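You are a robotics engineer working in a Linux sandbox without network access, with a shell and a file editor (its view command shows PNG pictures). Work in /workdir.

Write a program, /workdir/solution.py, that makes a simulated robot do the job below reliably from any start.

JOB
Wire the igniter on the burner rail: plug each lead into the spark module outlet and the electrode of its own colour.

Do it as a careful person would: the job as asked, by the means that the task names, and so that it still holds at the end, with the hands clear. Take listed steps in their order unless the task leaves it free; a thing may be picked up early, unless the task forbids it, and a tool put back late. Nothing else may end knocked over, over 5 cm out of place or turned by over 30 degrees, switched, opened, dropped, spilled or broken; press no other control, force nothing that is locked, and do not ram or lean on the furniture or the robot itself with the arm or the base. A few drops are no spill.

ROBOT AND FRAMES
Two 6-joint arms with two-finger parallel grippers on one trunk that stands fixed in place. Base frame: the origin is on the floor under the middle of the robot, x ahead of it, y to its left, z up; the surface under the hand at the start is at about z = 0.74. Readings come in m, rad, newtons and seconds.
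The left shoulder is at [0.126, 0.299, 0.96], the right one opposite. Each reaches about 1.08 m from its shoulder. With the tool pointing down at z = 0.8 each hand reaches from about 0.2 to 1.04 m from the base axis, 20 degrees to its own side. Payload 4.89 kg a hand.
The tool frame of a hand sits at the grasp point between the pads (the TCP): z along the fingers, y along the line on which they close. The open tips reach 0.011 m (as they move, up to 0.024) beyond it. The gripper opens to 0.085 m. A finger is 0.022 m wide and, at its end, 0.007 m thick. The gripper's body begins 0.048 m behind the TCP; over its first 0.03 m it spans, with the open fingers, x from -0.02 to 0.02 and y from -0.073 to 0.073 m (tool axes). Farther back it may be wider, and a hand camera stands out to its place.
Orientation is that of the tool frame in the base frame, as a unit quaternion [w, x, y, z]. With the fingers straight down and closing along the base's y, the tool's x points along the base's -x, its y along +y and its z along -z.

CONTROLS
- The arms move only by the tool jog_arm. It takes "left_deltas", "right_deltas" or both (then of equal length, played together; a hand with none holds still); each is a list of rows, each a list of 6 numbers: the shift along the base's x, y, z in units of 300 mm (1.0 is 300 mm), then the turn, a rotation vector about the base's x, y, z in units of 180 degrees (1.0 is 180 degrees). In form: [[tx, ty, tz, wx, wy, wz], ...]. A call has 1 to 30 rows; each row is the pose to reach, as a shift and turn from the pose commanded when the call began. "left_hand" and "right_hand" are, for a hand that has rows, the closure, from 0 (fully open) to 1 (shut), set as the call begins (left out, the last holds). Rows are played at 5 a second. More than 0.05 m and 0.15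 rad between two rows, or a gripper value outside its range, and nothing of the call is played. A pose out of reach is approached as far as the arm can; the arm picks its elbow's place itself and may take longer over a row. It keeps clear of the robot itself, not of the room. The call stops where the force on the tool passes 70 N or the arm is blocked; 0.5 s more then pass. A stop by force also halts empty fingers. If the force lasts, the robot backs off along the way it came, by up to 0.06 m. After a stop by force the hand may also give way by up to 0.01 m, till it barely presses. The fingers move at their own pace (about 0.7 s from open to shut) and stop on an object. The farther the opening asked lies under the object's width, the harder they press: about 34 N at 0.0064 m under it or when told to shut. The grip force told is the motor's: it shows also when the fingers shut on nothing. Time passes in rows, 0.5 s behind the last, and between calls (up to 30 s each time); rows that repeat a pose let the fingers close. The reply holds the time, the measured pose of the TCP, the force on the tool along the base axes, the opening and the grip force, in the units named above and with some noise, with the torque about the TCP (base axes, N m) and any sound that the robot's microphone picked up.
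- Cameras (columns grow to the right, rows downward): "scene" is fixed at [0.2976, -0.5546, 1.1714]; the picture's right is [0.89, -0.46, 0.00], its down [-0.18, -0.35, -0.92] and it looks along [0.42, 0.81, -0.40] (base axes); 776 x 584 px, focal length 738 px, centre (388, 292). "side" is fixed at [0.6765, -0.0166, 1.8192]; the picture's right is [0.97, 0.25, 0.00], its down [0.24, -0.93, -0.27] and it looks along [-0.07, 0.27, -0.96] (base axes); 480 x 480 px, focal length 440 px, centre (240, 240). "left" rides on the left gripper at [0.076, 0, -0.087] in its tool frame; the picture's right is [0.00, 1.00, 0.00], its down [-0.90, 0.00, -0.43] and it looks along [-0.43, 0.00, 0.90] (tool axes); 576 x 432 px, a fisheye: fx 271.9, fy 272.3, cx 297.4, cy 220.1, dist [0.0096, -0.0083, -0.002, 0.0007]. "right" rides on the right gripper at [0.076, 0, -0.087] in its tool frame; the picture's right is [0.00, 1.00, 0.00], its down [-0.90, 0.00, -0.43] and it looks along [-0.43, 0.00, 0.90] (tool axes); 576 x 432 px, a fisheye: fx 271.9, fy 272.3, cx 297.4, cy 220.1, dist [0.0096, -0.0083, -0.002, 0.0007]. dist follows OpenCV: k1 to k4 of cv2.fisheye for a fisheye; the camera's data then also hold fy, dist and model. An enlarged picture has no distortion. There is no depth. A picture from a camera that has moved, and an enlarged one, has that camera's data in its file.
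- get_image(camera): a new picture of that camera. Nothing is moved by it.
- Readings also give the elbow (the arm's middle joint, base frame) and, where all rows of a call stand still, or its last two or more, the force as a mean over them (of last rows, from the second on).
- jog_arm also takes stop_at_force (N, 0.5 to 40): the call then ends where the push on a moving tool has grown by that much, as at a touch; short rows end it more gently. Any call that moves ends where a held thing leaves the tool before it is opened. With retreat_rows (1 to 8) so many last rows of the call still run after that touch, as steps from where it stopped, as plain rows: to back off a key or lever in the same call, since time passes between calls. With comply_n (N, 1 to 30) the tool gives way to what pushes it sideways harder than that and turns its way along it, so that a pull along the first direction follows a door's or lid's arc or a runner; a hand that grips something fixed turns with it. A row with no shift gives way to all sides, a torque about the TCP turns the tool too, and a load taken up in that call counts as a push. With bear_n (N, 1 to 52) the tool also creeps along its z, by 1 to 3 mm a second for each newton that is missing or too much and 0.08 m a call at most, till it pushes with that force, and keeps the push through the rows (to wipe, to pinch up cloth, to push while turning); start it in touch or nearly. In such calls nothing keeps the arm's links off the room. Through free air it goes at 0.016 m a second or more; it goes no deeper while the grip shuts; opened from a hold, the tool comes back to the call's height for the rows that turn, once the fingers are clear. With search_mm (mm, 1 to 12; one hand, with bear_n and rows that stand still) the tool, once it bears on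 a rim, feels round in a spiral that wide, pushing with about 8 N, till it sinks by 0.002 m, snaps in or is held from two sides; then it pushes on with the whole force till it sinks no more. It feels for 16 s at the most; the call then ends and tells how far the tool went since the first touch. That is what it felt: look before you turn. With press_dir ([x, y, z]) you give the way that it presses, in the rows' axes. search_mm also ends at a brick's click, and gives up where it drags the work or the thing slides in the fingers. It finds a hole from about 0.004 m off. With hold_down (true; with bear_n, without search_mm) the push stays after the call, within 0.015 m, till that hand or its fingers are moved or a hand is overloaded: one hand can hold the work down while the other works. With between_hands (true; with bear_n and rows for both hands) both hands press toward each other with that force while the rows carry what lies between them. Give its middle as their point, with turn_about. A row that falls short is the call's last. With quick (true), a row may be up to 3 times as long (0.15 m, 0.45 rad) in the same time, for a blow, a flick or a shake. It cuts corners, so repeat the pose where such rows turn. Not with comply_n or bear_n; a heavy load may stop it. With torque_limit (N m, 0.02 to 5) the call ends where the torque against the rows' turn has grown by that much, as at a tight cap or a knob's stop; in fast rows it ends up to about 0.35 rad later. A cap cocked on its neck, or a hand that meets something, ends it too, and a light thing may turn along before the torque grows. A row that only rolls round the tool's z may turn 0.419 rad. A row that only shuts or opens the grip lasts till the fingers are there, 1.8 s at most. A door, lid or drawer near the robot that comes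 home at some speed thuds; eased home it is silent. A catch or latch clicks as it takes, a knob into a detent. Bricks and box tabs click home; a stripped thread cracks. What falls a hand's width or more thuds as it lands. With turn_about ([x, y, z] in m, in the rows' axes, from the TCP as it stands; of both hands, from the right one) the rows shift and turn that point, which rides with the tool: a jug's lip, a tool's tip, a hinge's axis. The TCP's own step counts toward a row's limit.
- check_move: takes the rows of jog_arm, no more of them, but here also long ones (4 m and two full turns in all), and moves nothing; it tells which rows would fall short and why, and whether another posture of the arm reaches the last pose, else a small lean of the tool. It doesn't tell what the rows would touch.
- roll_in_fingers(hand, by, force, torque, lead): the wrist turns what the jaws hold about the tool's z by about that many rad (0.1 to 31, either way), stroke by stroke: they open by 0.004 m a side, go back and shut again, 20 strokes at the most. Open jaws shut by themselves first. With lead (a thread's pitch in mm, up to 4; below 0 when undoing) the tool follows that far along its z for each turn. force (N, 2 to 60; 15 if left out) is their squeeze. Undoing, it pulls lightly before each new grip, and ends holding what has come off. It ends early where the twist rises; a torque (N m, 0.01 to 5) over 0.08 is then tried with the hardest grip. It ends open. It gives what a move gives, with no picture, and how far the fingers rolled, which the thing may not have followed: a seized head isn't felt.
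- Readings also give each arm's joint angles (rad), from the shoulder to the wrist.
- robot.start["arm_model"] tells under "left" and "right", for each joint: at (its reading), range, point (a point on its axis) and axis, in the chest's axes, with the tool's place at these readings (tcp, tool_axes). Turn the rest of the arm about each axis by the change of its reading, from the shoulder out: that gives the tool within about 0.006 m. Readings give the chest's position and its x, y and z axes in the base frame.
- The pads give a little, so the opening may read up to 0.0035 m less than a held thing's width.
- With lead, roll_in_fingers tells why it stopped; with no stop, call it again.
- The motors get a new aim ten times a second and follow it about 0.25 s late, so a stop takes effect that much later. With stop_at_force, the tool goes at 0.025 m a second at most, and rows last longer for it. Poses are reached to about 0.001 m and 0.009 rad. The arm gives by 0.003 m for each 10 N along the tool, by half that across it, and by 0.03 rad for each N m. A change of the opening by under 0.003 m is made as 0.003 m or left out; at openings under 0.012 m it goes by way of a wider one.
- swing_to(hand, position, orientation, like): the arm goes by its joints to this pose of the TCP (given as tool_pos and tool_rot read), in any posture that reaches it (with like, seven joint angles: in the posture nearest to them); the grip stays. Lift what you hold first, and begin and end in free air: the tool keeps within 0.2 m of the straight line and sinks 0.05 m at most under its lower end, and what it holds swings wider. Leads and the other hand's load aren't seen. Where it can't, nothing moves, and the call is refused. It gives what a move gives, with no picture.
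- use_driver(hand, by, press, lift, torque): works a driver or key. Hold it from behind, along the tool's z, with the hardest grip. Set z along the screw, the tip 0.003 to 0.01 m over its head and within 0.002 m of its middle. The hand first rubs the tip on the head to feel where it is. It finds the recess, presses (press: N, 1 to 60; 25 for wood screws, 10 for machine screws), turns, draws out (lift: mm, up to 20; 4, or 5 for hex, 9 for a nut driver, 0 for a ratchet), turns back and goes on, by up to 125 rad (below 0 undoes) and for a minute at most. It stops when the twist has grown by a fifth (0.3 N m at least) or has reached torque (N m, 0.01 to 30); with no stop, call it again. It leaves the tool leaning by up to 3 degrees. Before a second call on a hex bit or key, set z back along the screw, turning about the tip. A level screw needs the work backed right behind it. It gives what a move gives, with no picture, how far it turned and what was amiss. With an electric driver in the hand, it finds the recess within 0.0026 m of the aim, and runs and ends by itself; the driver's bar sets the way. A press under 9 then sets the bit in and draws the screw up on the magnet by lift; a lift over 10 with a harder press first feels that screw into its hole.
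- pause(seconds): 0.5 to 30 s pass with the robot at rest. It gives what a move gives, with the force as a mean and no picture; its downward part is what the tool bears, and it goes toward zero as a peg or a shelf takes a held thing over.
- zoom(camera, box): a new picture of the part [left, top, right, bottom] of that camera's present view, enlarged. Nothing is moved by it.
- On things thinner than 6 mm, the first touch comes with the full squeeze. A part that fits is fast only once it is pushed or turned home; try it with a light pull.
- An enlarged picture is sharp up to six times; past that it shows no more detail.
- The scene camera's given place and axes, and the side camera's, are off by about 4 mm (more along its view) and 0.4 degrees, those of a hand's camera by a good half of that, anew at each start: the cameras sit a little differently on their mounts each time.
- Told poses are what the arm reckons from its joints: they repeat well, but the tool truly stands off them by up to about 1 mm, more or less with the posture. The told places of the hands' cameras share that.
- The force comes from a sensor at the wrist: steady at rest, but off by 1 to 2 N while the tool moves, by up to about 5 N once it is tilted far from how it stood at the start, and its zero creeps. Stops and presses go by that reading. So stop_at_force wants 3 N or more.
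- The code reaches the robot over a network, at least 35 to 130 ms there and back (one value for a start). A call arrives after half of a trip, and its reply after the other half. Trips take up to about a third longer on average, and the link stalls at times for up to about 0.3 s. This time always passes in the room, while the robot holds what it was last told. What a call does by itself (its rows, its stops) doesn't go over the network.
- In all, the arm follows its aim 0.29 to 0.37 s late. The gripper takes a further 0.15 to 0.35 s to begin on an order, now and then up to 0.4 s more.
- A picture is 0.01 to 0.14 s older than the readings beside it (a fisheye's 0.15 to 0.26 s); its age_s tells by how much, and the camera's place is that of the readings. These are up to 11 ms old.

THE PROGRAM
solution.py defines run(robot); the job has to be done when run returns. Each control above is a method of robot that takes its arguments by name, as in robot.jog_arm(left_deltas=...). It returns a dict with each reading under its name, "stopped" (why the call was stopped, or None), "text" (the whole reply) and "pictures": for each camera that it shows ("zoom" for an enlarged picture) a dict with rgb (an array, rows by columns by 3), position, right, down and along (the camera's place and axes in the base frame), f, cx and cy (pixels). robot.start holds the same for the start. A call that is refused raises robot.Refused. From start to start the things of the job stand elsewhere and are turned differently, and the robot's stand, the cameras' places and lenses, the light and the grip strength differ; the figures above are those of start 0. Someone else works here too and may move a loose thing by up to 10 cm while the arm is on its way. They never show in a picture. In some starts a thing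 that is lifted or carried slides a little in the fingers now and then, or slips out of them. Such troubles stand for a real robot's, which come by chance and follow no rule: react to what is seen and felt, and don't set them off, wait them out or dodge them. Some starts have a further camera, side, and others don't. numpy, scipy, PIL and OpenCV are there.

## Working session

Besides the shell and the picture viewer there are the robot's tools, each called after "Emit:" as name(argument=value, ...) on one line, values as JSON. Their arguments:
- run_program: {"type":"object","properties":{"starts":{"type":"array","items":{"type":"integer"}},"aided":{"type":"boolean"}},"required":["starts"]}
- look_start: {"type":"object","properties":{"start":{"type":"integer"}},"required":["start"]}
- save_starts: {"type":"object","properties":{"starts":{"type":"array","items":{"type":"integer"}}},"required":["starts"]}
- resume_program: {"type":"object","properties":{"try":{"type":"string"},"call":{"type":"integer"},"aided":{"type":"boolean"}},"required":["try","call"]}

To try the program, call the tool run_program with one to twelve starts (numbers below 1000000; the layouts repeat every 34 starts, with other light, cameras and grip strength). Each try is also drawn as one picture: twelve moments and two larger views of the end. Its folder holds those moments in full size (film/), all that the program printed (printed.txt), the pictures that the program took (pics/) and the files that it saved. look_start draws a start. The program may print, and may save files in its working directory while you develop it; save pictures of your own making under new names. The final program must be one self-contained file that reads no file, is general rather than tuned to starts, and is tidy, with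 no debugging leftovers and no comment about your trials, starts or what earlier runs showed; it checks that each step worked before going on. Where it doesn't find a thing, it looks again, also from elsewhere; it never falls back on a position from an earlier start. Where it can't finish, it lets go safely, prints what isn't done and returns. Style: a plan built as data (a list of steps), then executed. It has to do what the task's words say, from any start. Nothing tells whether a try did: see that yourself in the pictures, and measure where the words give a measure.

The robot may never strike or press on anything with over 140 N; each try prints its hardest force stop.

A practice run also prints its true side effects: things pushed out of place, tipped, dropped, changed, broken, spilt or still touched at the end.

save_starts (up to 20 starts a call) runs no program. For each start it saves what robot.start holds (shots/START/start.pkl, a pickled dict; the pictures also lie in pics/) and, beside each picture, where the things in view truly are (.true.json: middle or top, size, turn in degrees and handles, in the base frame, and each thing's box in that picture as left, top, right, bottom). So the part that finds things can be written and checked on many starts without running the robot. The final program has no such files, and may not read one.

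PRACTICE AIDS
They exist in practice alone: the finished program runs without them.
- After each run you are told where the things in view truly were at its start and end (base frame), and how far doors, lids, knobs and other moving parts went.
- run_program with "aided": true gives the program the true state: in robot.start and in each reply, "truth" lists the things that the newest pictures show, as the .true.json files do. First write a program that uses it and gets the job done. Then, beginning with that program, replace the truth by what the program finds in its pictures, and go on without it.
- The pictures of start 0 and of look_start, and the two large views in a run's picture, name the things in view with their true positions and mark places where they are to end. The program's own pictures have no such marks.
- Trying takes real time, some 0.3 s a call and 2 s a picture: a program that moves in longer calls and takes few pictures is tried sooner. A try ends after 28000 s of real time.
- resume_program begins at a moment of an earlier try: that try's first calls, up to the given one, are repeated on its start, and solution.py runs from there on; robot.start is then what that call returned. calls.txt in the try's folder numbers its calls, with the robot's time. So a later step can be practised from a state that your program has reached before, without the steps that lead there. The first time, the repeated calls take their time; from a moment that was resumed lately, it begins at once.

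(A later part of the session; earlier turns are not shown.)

```bash
cd /workdir && grep -nE "STOP|stop" runs/044_start380/dbg.txt | grep -vE "it sank and bears|\{'stop_at_force': [0-9]\} *$" | cut -c1-260; sed -n '74,89p' runs/044_start380/calls.txt | tr '\n' ';'
```

```text
120: 215.1     jog#95 [0.6222, 0.5008, 0.7661] F [-0.5, -2.3, -0.4] gap 0.0127 27.6 {'stop_at_force': 4} STOP row 11 (left hand): force
417: 653.4     jog#295 [0.652, 0.3358, 0.8087] F [-5.1, -1.1, 5.5] gap 0.0127 27.8 {'bear_n': 25} sank: [-0.0012, -0.0001, -0.0144] | heard: snap | stops so far: 1, the hardest at 70 N | STOP row 11 (left hand): the force on the tool passed its limit at 70 N (
419: 654.7     jog#296 [0.6527, 0.3356, 0.8086] F [-3.4, -1.6, 3.6] gap 0.0216 0.2 {} stops so far: 1, the hardest at 70 N
420: 655.6     jog#297 [0.6527, 0.3362, 0.8106] F [-1.4, -2.1, 6.5] gap 0.0216 0.6 {} stops so far: 1, the hardest at 70 N
421: 657.1     jog#298 [0.6524, 0.3361, 0.8107] F [-2.9, -1.4, 3.5] gap 0.0127 26.0 {} stops so far: 1, the hardest at 70 N
422: 660.0     jog#299 [0.6519, 0.3358, 0.81] F [-5.5, -0.2, 24.2] gap 0.0127 26.2 {'bear_n': 25} stops so far: 1, the hardest at 70 N
423: 661.0     jog#300 [0.6523, 0.3358, 0.8104] F [-4.9, -0.5, 10.7] gap 0.0127 25.5 {} stops so far: 1, the hardest at 70 N
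424: 662.0     jog#301 [0.6524, 0.3359, 0.8105] F [-3.0, -1.8, 6.3] gap 0.0127 26.4 {} stops so far: 1, the hardest at 70 N
425: 662.9     jog#302 [0.6524, 0.3359, 0.8107] F [-3.3, -2.0, 3.7] gap 0.0127 26.7 {} stops so far: 1, the hardest at 70 N
427: 664.2     jog#303 [0.6524, 0.3359, 0.8107] F [-3.2, -2.0, 3.1] gap 0.0216 0.0 {} stops so far: 1, the hardest at 70 N
428: 669.5     jog#304 [0.5687, 0.3268, 0.871] F [-3.2, -1.5, 2.8] gap 0.0216 0.1 {'stop_at_force': 6} stops so far: 1, the hardest at 70 N
433: 675.1     jog#305 [0.5684, 0.3261, 0.9928] F [-3.1, -1.4, 2.7] gap 0.0216 0.0 {'stop_at_force': 6} stops so far: 1, the hardest at 70 N
434: 678.8     jog#306 [0.6931, -0.0684, 1.0023] F [-0.7, -0.5, 0.2] gap 0.0216 0.0 {} stops so far: 1, the hardest at 70 N
438: 683.5     jog#309 [0.849, 0.1118, 0.9081] F [0.1, 0.0, 0.3] gap 0.0216 0.1 {} stops so far: 1, the hardest at 70 N
442: 687.6     jog#311 [0.8487, 0.1119, 0.9692] F [-0.4, -0.2, -0.4] gap 0.0216 0.0 {'stop_at_force': 6} stops so far: 1, the hardest at 70 N
443: 690.5     jog#312 [0.7066, 0.0802, 0.8357] F [-0.1, 0.4, 1.5] gap 0.0295 0.0 {} stops so far: 1, the hardest at 70 N
448: 691.9     jog#314 [0.7068, 0.0802, 0.8268] F [-1.0, 0.9, 1.4] gap 0.0295 0.0 {} stops so far: 1, the hardest at 70 N
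449: 694.6     jog#315 [0.707, 0.0804, 0.7764] F [-0.6, 0.8, 1.1] gap 0.0295 0.0 {'stop_at_force': 4} stops so far: 1, the hardest at 70 N
450: 695.9     jog#316 [0.7069, 0.0803, 0.7764] F [-0.6, 0.5, 1.1] gap 0.0127 27.6 {} stops so far: 1, the hardest at 70 N
451: 696.8     jog#317 [0.7064, 0.0805, 0.7921] F [-0.8, 0.8, 0.4] gap 0.0127 28.0 {} stops so far: 1, the hardest at 70 N
453: 699.0     jog#318 [0.7083, 0.0903, 0.8277] F [-0.3, 0.5, 0.9] gap 0.0127 28.0 {'stop_at_force': 8} stops so far: 1, the hardest at 70 N
454: 700.7     jog#319 [0.7108, 0.1016, 0.8486] F [0.1, -0.3, -0.4] gap 0.0127 27.6 {'stop_at_force': 8} stops so far: 1, the hardest at 70 N
455: 702.4     jog#320 [0.7121, 0.1128, 0.87] F [-0.1, -0.5, -0.2] gap 0.0127 27.3 {'stop_at_force': 8} stops so far: 1, the hardest at 70 N
456: 704.1     jog#321 [0.7145, 0.1244, 0.8905] F [-0.9, -0.8, 0.4] gap 0.0127 28.3 {'stop_at_force': 8} stops so far: 1, the hardest at 70 N
457: 705.5     jog#322 [0.715, 0.1327, 0.9056] F [-1.6, -0.3, 1.9] gap 0.0127 27.4 {'stop_at_force': 8} stops so far: 1, the hardest at 70 N
458: 711.6     jog#323 [0.7362, 0.256, 0.8956] F [-1.2, -1.1, 1.8] gap 0.0127 27.2 {'stop_at_force': 8} stops so far: 1, the hardest at 70 N
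466: 713.0     jog#326 [0.7356, 0.2547, 0.8966] F [-1.5, -0.9, 2.3] gap 0.0127 27.8 {'stop_at_force': 8} stops so far: 1, the hardest at 70 N
467: 716.0     jog#327 [0.7354, 0.2551, 0.8397] F [-1.5, -0.8, 2.4] gap 0.0127 27.7 {'stop_at_force': 5} stops so far: 1, the hardest at 70 N
470: 721.5     jog#329 [0.7379, 0.2548, 0.8204] F [-0.2, -1.4, 5.2] gap 0.0216 0.1 {} stops so far: 1, the hardest at 70 N
471: 722.4     jog#330 [0.7378, 0.2547, 0.8217] F [-0.7, -1.4, 3.5] gap 0.0216 0.0 {} stops so far: 1, the hardest at 70 N
472: 723.7     jog#331 [0.7378, 0.2548, 0.822] F [-0.8, -0.4, 3.8] gap 0.0127 27.9 {} stops so far: 1, the hardest at 70 N
473: 726.6     jog#332 [0.7375, 0.2551, 0.8215] F [-2.3, 0.3, 24.8] gap 0.0127 27.7 {'bear_n': 25} stops so far: 1, the hardest at 70 N
474: 727.6     jog#333 [0.7378, 0.2552, 0.8216] F [-0.8, -0.2, 10.7] gap 0.0127 27.5 {} stops so far: 1, the hardest at 70 N
475: 728.5     jog#334 [0.738, 0.2554, 0.8218] F [-0.6, -0.6, 7.3] gap 0.0127 27.5 {} stops so far: 1, the hardest at 70 N
476: 729.4     jog#335 [0.7381, 0.2553, 0.8219] F [0.0, 1.1, 5.3] gap 0.0127 27.9 {} stops so far: 1, the hardest at 70 N
478: 731.1     jog#336 [0.7382, 0.2552, 0.8221] F [-0.1, -1.4, 3.6] gap 0.0216 0.1 {} stops so far: 1, the hardest at 70 N
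479: 736.8     jog#337 [0.671, 0.2478, 0.9108] F [-1.4, -0.6, 2.3] gap 0.0221 0.1 {'stop_at_force': 6} stops so far: 1, the hardest at 70 N
483: 741.5     jog#338 [0.6708, 0.2476, 1.0109] F [-1.5, -0.4, 2.1] gap 0.0221 0.2 {'stop_at_force': 6} stops so far: 1, the hardest at 70 N
484: 744.4     jog#339 [0.7796, 0.2942, 1.0974] F [0.1, -0.2, 0.2] gap 0.0216 0.1 {} stops so far: 1, the hardest at 70 N
487: 748.5     jog#341 [0.6719, 0.2455, 0.9431] F [-1.3, -1.9, 0.9] gap 0.0216 0.1 {} stops so far: 1, the hardest at 70 N
488: 752.1     jog#343 [0.6713, 0.2458, 1.011] F [-0.8, -1.2, 0.3] gap 0.0216 0.1 {'stop_at_force': 6} stops so far: 1, the hardest at 70 N
489: 755.9     jog#344 [0.6618, 0.3249, 0.9429] F [-0.9, 0.2, 2.4] gap 0.0216 0.0 {} stops so far: 1, the hardest at 70 N
490: 759.5     jog#346 [0.6616, 0.3254, 1.0108] F [-1.3, 0.2, 1.8] gap 0.0221 0.0 {'stop_at_force': 6} stops so far: 1, the hardest at 70 N
491: 762.2     jog#347 [0.6521, 0.2837, 0.9428] F [-1.1, -0.5, 2.2] gap 0.0216 0.1 {} stops so far: 1, the hardest at 70 N
503: 766.0     jog#349 [0.652, 0.284, 1.0112] F [-1.2, -0.7, 1.3] gap 0.0216 0.1 {'stop_at_force': 6} stops so far: 1, the hardest at 70 N
504: 768.7     jog#350 [0.45, 0.3493, 1.0418] F [0.5, -0.2, -0.1] gap 0.0216 0.0 {} stops so far: 1, the hardest at 70 N
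74 155.7 s jog_arm;75 158.6 s jog_arm;76 159.5 s jog_arm;77 160.4 s jog_arm;78 161.4 s jog_arm;79 164.1 s jog_arm;80 164.2 s zoom;81 165.2 s jog_arm;82 166.8 s jog_arm;83 172.9 s jog_arm;84 175.8 s jog_arm;85 176.7 s jog_arm;86 177.6 s jog_arm;87 178.6 s jog_arm;88 181.3 s jog_arm;89 188.6 s jog_arm;
```

```bash
cd /workdir && cp -r src dev/src_044 && wc -l src/*.py && cat build.sh && cat src/g_job.py
```

```text
   83 src/a_head.py
  100 src/b_picture.py
  147 src/c_rail.py
  179 src/d_plug.py
  186 src/e_arm.py
  155 src/f_bench.py
  481 src/g_job.py
 1331 total
#!/bin/sh
cd /workdir
if [ "$1" = final ]; then cat src/*.py > solution.py; else cat src/*.py dev/hook.py > solution.py; fi
python -m py_compile solution.py && wc -l solution.py


# ---------------------------------------------------------------- the job

class Job:
    def __init__(self, robot):
        self.robot = robot
        self.arm = Arm(robot, "left")
        self.eye = Eye(self.arm)
        self.bench = Bench()
        self.order = list(COLOURS)
        self.held, self.source = None, None
        self.tried, self.blocked, self.doubted, self.reach = [], [], set(), CORD_REACH

    # -------- moving and looking

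    def reaches(self, pose):
        joints = self.arm.joints_at(pose)
        return joints is not None and self.bench.within_walls(joints)

    def ease(self, goal, guard=8, rest=0):
        """Go slowly to a pose, and no farther once something holds the hand back."""
        if not self.arm.move(goal, guard=guard, rest=rest):
            raise Trouble(self.arm.reply["stopped"])

    def rise(self):
        """Go up into the free air. Where a cord hangs on the hand, give it slack and draw the fingers out."""
        arm, bench = self.arm, self.bench
        for swerve in (0.0, 1.2, -1.2, 0.0):
            top = bench.over_cords(arm.pose)
            if top.position[2] < arm.pose.position[2] + 0.01 or arm.move(top, guard=6):
                return
            inward = sum((bench.socket(name) - top.position for name in bench.seated), np.zeros(3)) * [1, 1, 0]
            arm.move(arm.pose.shifted(0.05 * yawed(swerve) @ unit(inward) - 0.03 * UP), guard=6)
            arm.move(arm.pose.shifted(-0.05 * arm.pose.axes[:, 2]), guard=6)
        raise Trouble("a cord holds the hand back")

    def way_over(self, goal):
        """Rise, and return the way through the free air that ends at a pose or over it."""
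        self.rise()
        end = self.bench.over_cords(self.arm.unwound(goal))
        return [self.bench.over_cords(pose) for pose in self.arm.pose.way_to(end, 0.035)]

    def travel(self, goal, opening=None):
        way = self.way_over(goal)
        if not self.arm.follow(way + way[-1].way_to(self.arm.unwound(goal)), opening, rest=2):
            raise Trouble(self.arm.reply["stopped"])

    def look(self, target, distance, ways):
        """Aim the camera at a point in the first of the ways (yaw, pitch, aside) that is in reach."""
        for way in ways:
            pose = self.eye.viewpoint(np.asarray(target), distance, *way)
            if self.reaches(pose):
                return self.travel(pose)
        raise Trouble("no view of the place is in reach")

    def overview(self, spot, distance, pitch=-0.1):
        self.look(spot, distance, product((0.0, 0.5, -0.5), pitch + np.array([0.0, 0.25, 0.5])))
        picture = self.eye.whole()
        self.bench.note_furniture(picture)
        return picture

    def rail_views(self, ways):
        """Enlarged pictures of the sockets, each with the tool's axes."""
        rail, views = self.bench.rail, []
        middle = rail.sockets.mean(0)
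        for yaw, pitch in ways:
            self.look(middle, 0.25, [(rail.yaw + yaw, pitch * share) for share in (1, 0.6, 0.2, -0.3)])
            views.append((self.eye.close(middle, 0.14), self.arm.measured[1]))
        return views

    # -------- taking stock

    def park(self):
        idle = Arm(self.robot, "right")
        if not idle.move(Pose(PARKING, 0.0, 0.0)):
            raise Trouble("the right hand did not get out of the way")

    def survey_rail(self):
        """Find the sockets and their colours, and with them how the camera truly sits on the hand."""
        bench, z = self.bench, self.bench.height + SOCKET_HEIGHT
        votes, hint = max((find_rail(Picture(data), z) for data in self.robot.start["pictures"].values()),
                          key=lambda found: found[0])
        spots = [hint.origin] * bool(votes > 4) + [(x, y, z) for x in (0.7, 0.55) for y in (0.3, 0.55, 0.05)]
        for spot, pitch in product(spots, (-0.1, 0.35, -0.55)):
            with suppress(Trouble):
                votes, rail = find_rail(self.overview(spot, 0.4, pitch), z)
                if votes < 5.5:
                    continue
                bench.rail = rail
                views = self.rail_views([(0.0, -0.5), (1.4, 0.35), (0.0, 0.7), (-1.4, 0.35)])
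                colours = socket_colours([picture for picture, _ in views], rail)
                views = [(picture, axes, find_holes(picture, rail, colours, 0.009)) for picture, axes in views]
                if len(colours) == len(SOCKETS) and min(len(holes) for _, _, holes in views) >= 3:
                    rail, error, misses = fit_rail_and_mount(views, rail)
                    if np.percentile(misses, 80) < 0.001:
                        bench.rail, bench.colours, self.eye.error = rail, colours, error
                        return
        raise Trouble("the burner rail was not found")

    def survey_leads(self):
        """Look to both sides of the rail, and put the leads in order: side by side, the inner one first."""
        bench = self.bench
        for side in (-0.3, 0.3):
            with suppress(Trouble):
                self.look_for_plugs(bench.rail.to_base((-0.03, side, -0.04)))

        def rank(colour):
            places = [plug.middle for plug in bench.loose[colour]] or [bench.rail.origin]
            aside = (np.mean(places, axis=0) - bench.rail.origin) @ heading(bench.rail.yaw + np.pi / 2)
            return aside <= 0, abs(aside)

        self.order.sort(key=rank)

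    def look_for_plugs(self, spot):
        """Take an overview, and note the plugs that show clearly in it."""
        picture = self.overview(spot, 0.34)
        seen = {colour: [plug for score, plug in self.bench.loose_plugs(picture, colour) if score > 0.89]
                for colour in COLOURS}
        self.bench.loose.update({colour: plugs for colour, plugs in seen.items() if plugs})
        return picture, [plug for plugs in seen.values() for plug in plugs]

    def review(self):
        """See whether the rail still stands where it did, and what is in its sockets."""
        bench = self.bench
        picture = self.overview(bench.rail.origin, 0.4)
        votes, rail = find_rail(picture, bench.rail.origin[2])
        if votes > 3.5 and socket_colours([picture], rail) == bench.colours \
                and np.linalg.norm(rail.sockets - bench.rail.sockets, axis=1).max() > 0.014:
            bench.rail = rail
        pictures = [picture for picture, _ in self.rail_views([(0.7, 0.6), (-0.7, 0.6), (0.0, 0.6)])]
        for picture in pictures:
            holes = find_holes(picture, bench.rail, bench.open_sockets, 0.012)
            if len(holes) > 1:
                bench.rail = shifted_rail(picture, bench.rail, holes)
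        lifts = {name: height_in_socket(pictures, name[0], bench.socket(name)) for name in bench.colours}
        bench.seated = {name for name in bench.seated if lifts[name] == 0}
        bench.standing = {name: Plug(bench.socket(name) + lifts[name] * UP, UP)
                          for name in bench.open_sockets if lifts[name] is not None}

    # -------- taking a plug

    def tried_at(self, point):
        """The grasps that were already tried near a point for the present socket."""
        return [grasp for place, grasp in self.tried if np.linalg.norm(place - point) < 0.02]

    def out_of_reach(self, plug):
        return any(np.linalg.norm(place - plug.middle) < 0.03 for place in self.blocked)

    def locate(self, name):
        """Find the loose plug nearest to a socket. Returns it, a picture from its side and the other plugs."""
        bench, colour, socket = self.bench, name[0], self.bench.socket(name)

        def rank(found):
            score, plug = found
            setbacks = len(self.tried_at(plug.middle)) + 5 * self.out_of_reach(plug)
            return 4 * max(0.9 - score, 0) + np.linalg.norm(plug.middle - socket) + 0.1 * setbacks

        spots = sorted((plug.middle - socket for plug in bench.loose[colour]), key=np.linalg.norm)[:1]
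        spots = [socket + spot * min(1, 0.33 / np.linalg.norm(spot)) for spot in spots]
        spots += [bench.rail.to_base((x, y, -0.04)) for x in (-0.07, 0.1) for y in (0.0, 0.28, -0.28)]
        for lenient, spot in product((False, True), spots):
            with suppress(Trouble):
                picture, plugs = self.look_for_plugs(spot)
                for _, rough in sorted(bench.loose_plugs(picture, colour, on_sockets=lenient), key=rank)[:3]:
                    first = self.eye.close(rough.middle, 0.05)
                    score, plug = plug_on_ray(first, colour, unit(rough.middle - first.position), bench.height)
                    plug, (share,) = fit_plug([first], colour, plug)
                    if score + share > (1.15 if lenient else 1.55):
                        others = [other for other in plugs if np.linalg.norm(other.middle - rough.middle) > 0.005]
                        return *self.measure(colour, plug, first), others
        raise Stuck("no loose plug of this colour was found")

    def measure(self, colour, rough, first):
        """A plug's true pose, from a first picture and a second one from the plug's side."""
        ray = unit(rough.middle - first.position)
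        aside = -0.55 if ray @ heading(rough.yaw + np.pi / 2) > 0 else 0.55
        self.look(rough.middle, 0.29, [(yaw, pitch, side) for yaw in (rough.yaw, 0.0) for pitch in (-0.1, 0.2)
                                       for side in (aside, -aside)])
        second = self.eye.close(rough.middle, 0.055)
        middles = along_ray(first, ray, self.bench.height + np.arange(0.005, 0.085, 0.003))
        score, plug = best_plug([first, second], colour, middles, range(-20, 91, 10))
        plug, shares = fit_plug([first, second], colour, plug)
        if score < 0.6 or shares.min() < 0.35:
            raise Trouble("the plug did not show clearly")
        return plug, second

    def goes_in(self, held, name, yaw, room=0.0):
        """Whether a plug held like this can be pushed into its socket at that yaw."""
        home = placing(held, self.bench.socket(name), yaw, np.pi / 2)
        pressing = Pose(home.position - 0.012 * UP, yaw, home.pitch + 0.09)  # the arm gives under the push
        return 0.4 < home.pitch < 1.3 and self.bench.obstacles().clearance([home], OPENINGS[1]) > room \
            and self.reaches(pressing) and self.reaches(home.shifted((HOVER + PIN_LENGTH) * UP))

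    def way_in(self, held, name):
        """The straightest yaw at which a plug held like this goes in, or None."""
        return next((yaw for yaw in self.bench.rail.yaw + np.array(SIDE_TURNS) if self.goes_in(held, name, yaw)), None)

    def choose_grasp(self, plug, name, others):
        """The best grasp that has room, or None; one that also lets the plug go in comes first."""
        fits = cache(lambda lean: self.way_in(nominal_hold(lean), name) is not None)
        yaws = [plug.yaw + d for d in (0.0, 0.17, -0.17)] + [self.bench.rail.yaw + d for d in SIDE_TURNS]
        obstacles, failed, options = self.bench.obstacles(others), self.tried_at(plug.middle), []
        for yaw, lean, depth, opening in product(yaws, LEANS, GRASP_DEPTHS, OPENINGS):
            grasp, skew = Grasp(yaw, lean, depth, opening), abs(plug.axis @ heading(yaw + np.pi / 2))
            pose = grasp.pose(plug)
            if skew < 0.18 and -0.95 < pose.pitch < 1.3 and (room := obstacles.clearance([pose], opening)) > 0:
                cost = 3 * abs(lean - 0.82) + 5 * skew + 500 * (GRASP_DEPTHS[0] - depth) + 100 * (OPENINGS[0] - opening)
                cost += 10 * (depth < FIRM_BITE or not fits(lean)) + 0.8 * (room < TOUCH)
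                cost += 3 * sum(abs(lean - old.lean) < 0.2 and opening == old.opening for old in failed)
                options.append((cost, grasp))
        for _, grasp in sorted(options, key=lambda option: option[0]):
            if all(self.reaches(grasp.pose(plug).shifted(lift * UP)) for lift in (0.0, CRUISE)):
                return grasp
        return None

    def take(self, name):
        """Take a plug for a socket. False if it could only be taken by its cord."""
        colour = name[0]
        if name in self.bench.standing:
            plug, side, others = self.bench.standing.pop(name), None, []
        else:
            plug, side, others = self.locate(name)
        grasp = self.choose_grasp(plug, name, others)
        if grasp is None or len(self.tried_at(plug.middle)) > 2:
            self.take_cord(colour, plug, others)
            return False
        self.travel(grasp.pose(plug).shifted(0.06 * UP), grasp.opening)
        if side is not None:
            last = self.eye.close(plug.middle, 0.04)
            if likeness(last, colour, plug.front, plug.axis) < 0.4:
                self.tried.append((plug.middle, grasp))
                raise Trouble("the plug has moved")
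            plug, _ = fit_plug([side, last], colour, plug, doubt=(0.002, 0.05))
            grasp = self.choose_grasp(plug, name, others) or grasp
        self.pinch(plug, grasp, 2 * BODY_RADIUS)
        self.bench.loose[colour] = [other for other in self.bench.loose[colour] if other in others]
        return True

    def take_cord(self, colour, plug, others):
        """Take the cord of a plug that the fingers cannot get at, as near to the plug as there is room."""
        bench, pictures, options = self.bench, [], []
        for pitches, aside in (((-0.1, 0.2), -0.45), ((-0.1, 0.2), 0.45), ((0.45, -0.55), 0.0)):
            self.look(plug.middle + 0.08 * heading(plug.yaw), 0.28, product((plug.yaw, 0.0), pitches, [aside]))
            pictures.append(self.eye.close(plug.at(0.05), 0.11))
        obstacles, sleeve = bench.obstacles(others + [plug], floors=False), plug.at(SLEEVE[-1][0])
        pieces = cord_pieces(pictures, colour, plug.middle, bench.height)
        for (point, way), (depth, room) in product(pieces, CORD_GRASPS):
            yaw, length = np.arctan2(way[1], way[0]), np.linalg.norm(point - sleeve)
            piece = Plug(point - (PAD + 0.004) * heading(yaw), heading(yaw))
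            grasp = Grasp(yaw, 0.0, min(depth, point[2] - bench.height + TOUCH), OPENINGS[1])
            pose = grasp.pose(piece)
            if length > PAD and abs(way[2]) < 0.85 and not self.tried_at(piece.middle) \
                    and all(np.linalg.norm(end + 0.036 * UP - point) > length for end in bench.fast_ends(colour)) \
                    and not crowded(pictures, colour, pose.position + JAWS @ pose.axes.T) \
                    and obstacles.clearance([pose], grasp.opening) > room:
                options.append((length - 8 * depth, length, piece, grasp))
        for _, length, piece, grasp in sorted(options, key=lambda option: option[0]):
            if self.reaches(grasp.pose(piece)):
                self.travel(grasp.pose(piece).shifted(0.06 * UP), grasp.opening)
                self.pinch(piece, grasp, 2 * CORD_RADIUS)
                self.held.front = self.held.at(-0.025 - min(length, 0.05))
                bench.loose[colour] = []
                return
        again = self.out_of_reach(plug)
        self.blocked.append(plug.middle)
        raise (Stuck if again else Trouble)("the fingers can get neither at the plug nor at its cord")

    def pinch(self, plug, grasp, width):
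        """Come down on a thing of that width, shut the fingers on it and lift it a little."""
        arm, pose = self.arm, grasp.pose(plug)
        self.tried.append((plug.middle, grasp))
        arm.move(pose.shifted(0.05 * UP), grasp.opening)
        arm.move(pose, guard=4, step=0.01)
        if bite(arm.pose.to_tool(plug)) < width / 2 - 0.004:
            raise Trouble("the fingers met something above the plug")
        arm.grip(0.0)
        if not width - 0.0025 < (gap := arm.gap) < width + 0.0015:
            arm.grip(grasp.opening)
            raise Trouble(f"the fingers shut to {gap:.4f} m, not to {width} m")
        self.held, self.source = between_pads(arm.pose.to_tool(plug)), arm.pose
        arm.move(arm.pose.shifted((PIN_LENGTH + 0.002) * UP))

    def check_hold(self, colour):
        """See how the plug sits in the fingers now."""
        if self.arm.gap < BODY_RADIUS:
            raise Trouble("the plug has slipped out")
        pose = self.arm.pose
        plug = pose.to_base(self.held)
        picture = self.eye.close(plug.at(0.014), 0.032)
        fronts = plug.at(np.arange(-0.014, 0.0141, 0.001))[:, None] + np.outer((0, -0.0015, 0.0015), pose.axes[:, 1])
        scores = likeness(picture, colour, fronts, plug.axis)
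        plug = Plug(fronts[scores > scores.max() - 0.03].mean(0), plug.axis)
        seen, (share,) = fit_plug([picture], colour, plug, held=True, doubt=(0.003, 0.1))
        if share < 0.4:
            raise Trouble("the plug does not sit well in the fingers")
        # One picture tells the plug's distance less well than the grasp does.
        ray = unit(seen.middle - picture.position)
        self.held = pose.to_tool(Plug(seen.front - 0.6 * ray * (ray @ (seen.middle - plug.middle)), seen.axis))

    def carry(self, goal):
        """Lift the held plug, turn it on the first part of the way and bring it level to a pose."""
        start, goal = self.arm.pose, self.arm.unwound(goal)
        obstacles, towards = self.bench.obstacles(), (goal.position - start.position) * [1, 1, 0]
        for lift in (0.035, 0.065, 0.095):
            lifted = start.shifted(lift * UP + 0.06 * towards)
            turned = goal.shifted(-0.7 * towards).at_height(max(goal.position[2] + 0.01, lifted.position[2]))
            if obstacles.clearance(lifted.way_to(turned, 0.01), 2 * BODY_RADIUS) > 0.02:
                break
        self.ease(lifted)
        self.ease(turned)
        self.ease(goal, rest=2)

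    # -------- plugging in

    def aim(self, name):
        """The socket's place, checked against the holes that show from here."""
        bench = self.bench
        picture = self.eye.close(bench.socket(name), 0.08)
        holes = find_holes(picture, bench.rail, bench.open_sockets, 0.006)
        if holes:
            return shifted_rail(picture, bench.rail, holes).sockets[bench.colours[name]]
        if name not in self.doubted and len(socket_colours([picture], bench.rail).items() & bench.colours.items()) < 2:
            self.doubted.add(name)
            raise Misfit("the socket does not show where it was")
        return bench.socket(name)

    def plug_in(self, name):
        """Bring the held plug over its socket and push it in. False if it is held wrongly for that."""
        colour, arm = name[0], self.arm
        yaw = self.way_in(self.held, name)
        if yaw is None or bite(self.held) < FIRM_BITE:
            return False
        self.carry(placing(self.held, self.bench.socket(name) + (HOVER + PIN_LENGTH) * UP, yaw, np.pi / 2))
        socket = self.aim(name)
        for search in (4, 8):
            self.check_hold(colour)
            if not self.goes_in(self.held, name, yaw, room=-0.002):
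                yaw = self.way_in(self.held, name)
            if yaw is None or bite(self.held) < 0.7 * FIRM_BITE:
                return False
            ready = placing(self.held, socket + (PIN_LENGTH + 0.004) * UP, yaw, np.pi / 2)
            self.ease(ready.at_height(max(arm.pose.position[2], ready.position[2])))
            arm.move(ready, guard=5, step=0.02)
            snapped = arm.press(25, search_mm=search)
            if not snapped and arm.gap > BODY_RADIUS and arm.pose.position[2] < ready.position[2] - 0.009:
                snapped = arm.press(34)
            if snapped:
                self.push_home(Pose(arm.pose.position + 0.002 * UP, yaw, ready.pitch))
                self.bench.seated.add(name)
                self.let_go(OPENINGS[1], 0.03 * UP - 0.09 * arm.pose.axes[:, 2])
                return True
            arm.move(ready.shifted(0.016 * UP), rest=2, step=0.005)
            if arm.gap < BODY_RADIUS:
                break
        raise Misfit("the plug would not snap in")

    def push_home(self, pose):
        """A cocked plug snaps in short of its seat: grip it anew from a pose, and press until it sinks no more."""
        arm = self.arm
        for _ in range(2):
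            arm.grip(OPENINGS[1])
            arm.move(pose)
            arm.grip(0.0)
            before = arm.measured[0][2]
            arm.press(25)
            if before - arm.measured[0][2] < 0.0015:
                return

    # -------- putting right

    def let_go(self, opening, retreat):
        self.arm.grip(opening)
        self.held = None
        self.ease(self.arm.pose.shifted(retreat), guard=6, rest=2)
        self.arm.trust_readings()

    def resting_places(self, colour):
        """Places (spot, yaw) for the held plug, its cord towards the lead's other end; near and roomy ones first."""
        bench, ends, options = self.bench, self.bench.fast_ends(colour), []
        leads = [Plug(plug.at(s), plug.axis) for plugs in bench.loose.values() for plug in plugs
                 for s in np.arange(0, 0.16, 0.03)]
        obstacles = bench.obstacles(leads, floors=False)
        level = TRAY_FLOOR + BODY_RADIUS - SOCKET_HEIGHT
        spots = grid(np.arange(-0.1, 0.21, 0.02), np.arange(-0.4, 0.41, 0.02), [level])
        for spot in bench.rail.to_base(spots.reshape(-1, 3)):
            x, y, _ = ends[0] - spot if ends else heading(np.clip(wrapped(self.source.yaw), -1, 1))
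            yaw, span = np.arctan2(y, x), np.hypot(x, y) if ends else 0.0
            room = obstacles.distance(spot + np.outer((-0.02, 0.0, 0.02, 0.04), heading(yaw))).min() - 0.015
            far = np.linalg.norm(spot - self.source.position)
            if (0.12 < span < self.reach if ends else far < FREE_SHIFT) and room > 0:
                room = min(room, obstacles.clearance(regrasps(spot, yaw), OPENINGS[0]), 0.012)
                behind = (spot - bench.rail.origin) @ heading(bench.rail.yaw) > 0.1
                cost = 14 * far - 600 * room + 60 * max(span - EASY_REACH, 0) + 3 * (behind + len(self.tried_at(spot)))
                options.append((cost, spot, yaw))
        return [option[1:] for option in sorted(options, key=lambda option: option[0])]

    def resting_pose(self, colour):
        """The pose that lays the held plug where it can be taken well: level, or else tilted."""
        obstacles = self.bench.obstacles()
        for (spot, yaw), rise in product(self.resting_places(colour), (0.0, 0.6 * lean_of(self.held))):
            pose = placing(self.held, spot + abs(rise) * PIN_LENGTH * 2 * UP, yaw, rise)
            if obstacles.clearance([pose.shifted(0.004 * UP)], WIDE) > 0 and self.reaches(pose) \
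                    and self.reaches(regrasps(spot, yaw)[0]):
                return pose
        raise Trouble("there is no room to lay the plug down")

    def lay_down(self, colour):
        """Lay the held plug at a good place, else back where it was, else right under the hand."""
        arm, arrived = self.arm, False
        with suppress(Trouble):
            arrived = arm.follow(self.way_over(self.resting_pose(colour)), guard=8)
            self.reach -= 0.0 if arrived else 0.03
        if not arrived:
            with suppress(Trouble):
                arm.follow(self.way_over(self.source), guard=8)
        arm.move(arm.pose.at_height(self.bench.height + 0.01), guard=4, step=0.02)
        self.bench.loose[colour] = [arm.pose.to_base(self.held)]
        self.let_go(WIDE if arrived else OPENINGS[0], 0.05 * UP)

    def recover(self, colour):
        """Get the hand empty and free after something has gone wrong."""
        if self.held is not None and self.arm.gap > CORD_RADIUS / 2:
            self.lay_down(colour)
        elif self.held is not None:
            self.bench.loose[colour] = [self.arm.pose.to_base(self.held)]
            self.let_go(OPENINGS[0], 0.01 * UP)

    # -------- the plan's steps

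    def connect(self, colour, row):
        """Take a plug and push it home; where that fails, put things right and try again."""
        name, self.tried, self.blocked, self.reach = (colour, row), [], [], CORD_REACH
        for _ in range(ATTEMPTS):
            if name in self.bench.seated or self.arm.reply["clock"] > TIME_LIMIT:
                return
            try:
                if not (self.take(name) and self.plug_in(name)):
                    self.lay_down(colour)
            except (Trouble, self.robot.Refused) as trouble:
                print(f"{colour} {row}: {trouble}")
                if isinstance(trouble, Stuck):
                    return
                with suppress(Trouble):
                    self.recover(colour)
                    if isinstance(trouble, Misfit):
                        self.review()

    def wire(self, number, row):
        """Plug the lead that has this place in the order into its socket in a row."""
        self.connect(self.order[number], row)

    def mend(self):
        """See that every plug stands right down in its socket, and plug in again what does not."""
        for _ in range(3):
            self.review()
            if not self.bench.open_sockets:
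                return
            for name in sorted(self.bench.open_sockets, reverse=True):
                self.connect(*name)

    def withdraw(self):
        self.travel(Pose(np.array([0.45, 0.35, self.bench.height + 0.3]), 0.0, 0.0))


PLAN = ([(Job.park,), (Job.survey_rail,), (Job.survey_leads,)]
        + [(Job.wire, number, row) for number in range(len(COLOURS)) for row in ROWS]
        + [(Job.mend,)])


def run(robot):
    job = Job(robot)
    try:
        for step, *arguments in PLAN:
            step(job, *arguments)
    except (Trouble, robot.Refused) as trouble:
        print(f"Stopped early: {trouble}")
    with suppress(Trouble, robot.Refused):
        job.withdraw()
    missing = [f"{colour} {row}" for colour, row in product(COLOURS, ROWS) if (colour, row) not in job.bench.seated]
    print("Not plugged in: " + ", ".join(missing) if missing else "All four leads are plugged in at both ends.")
```

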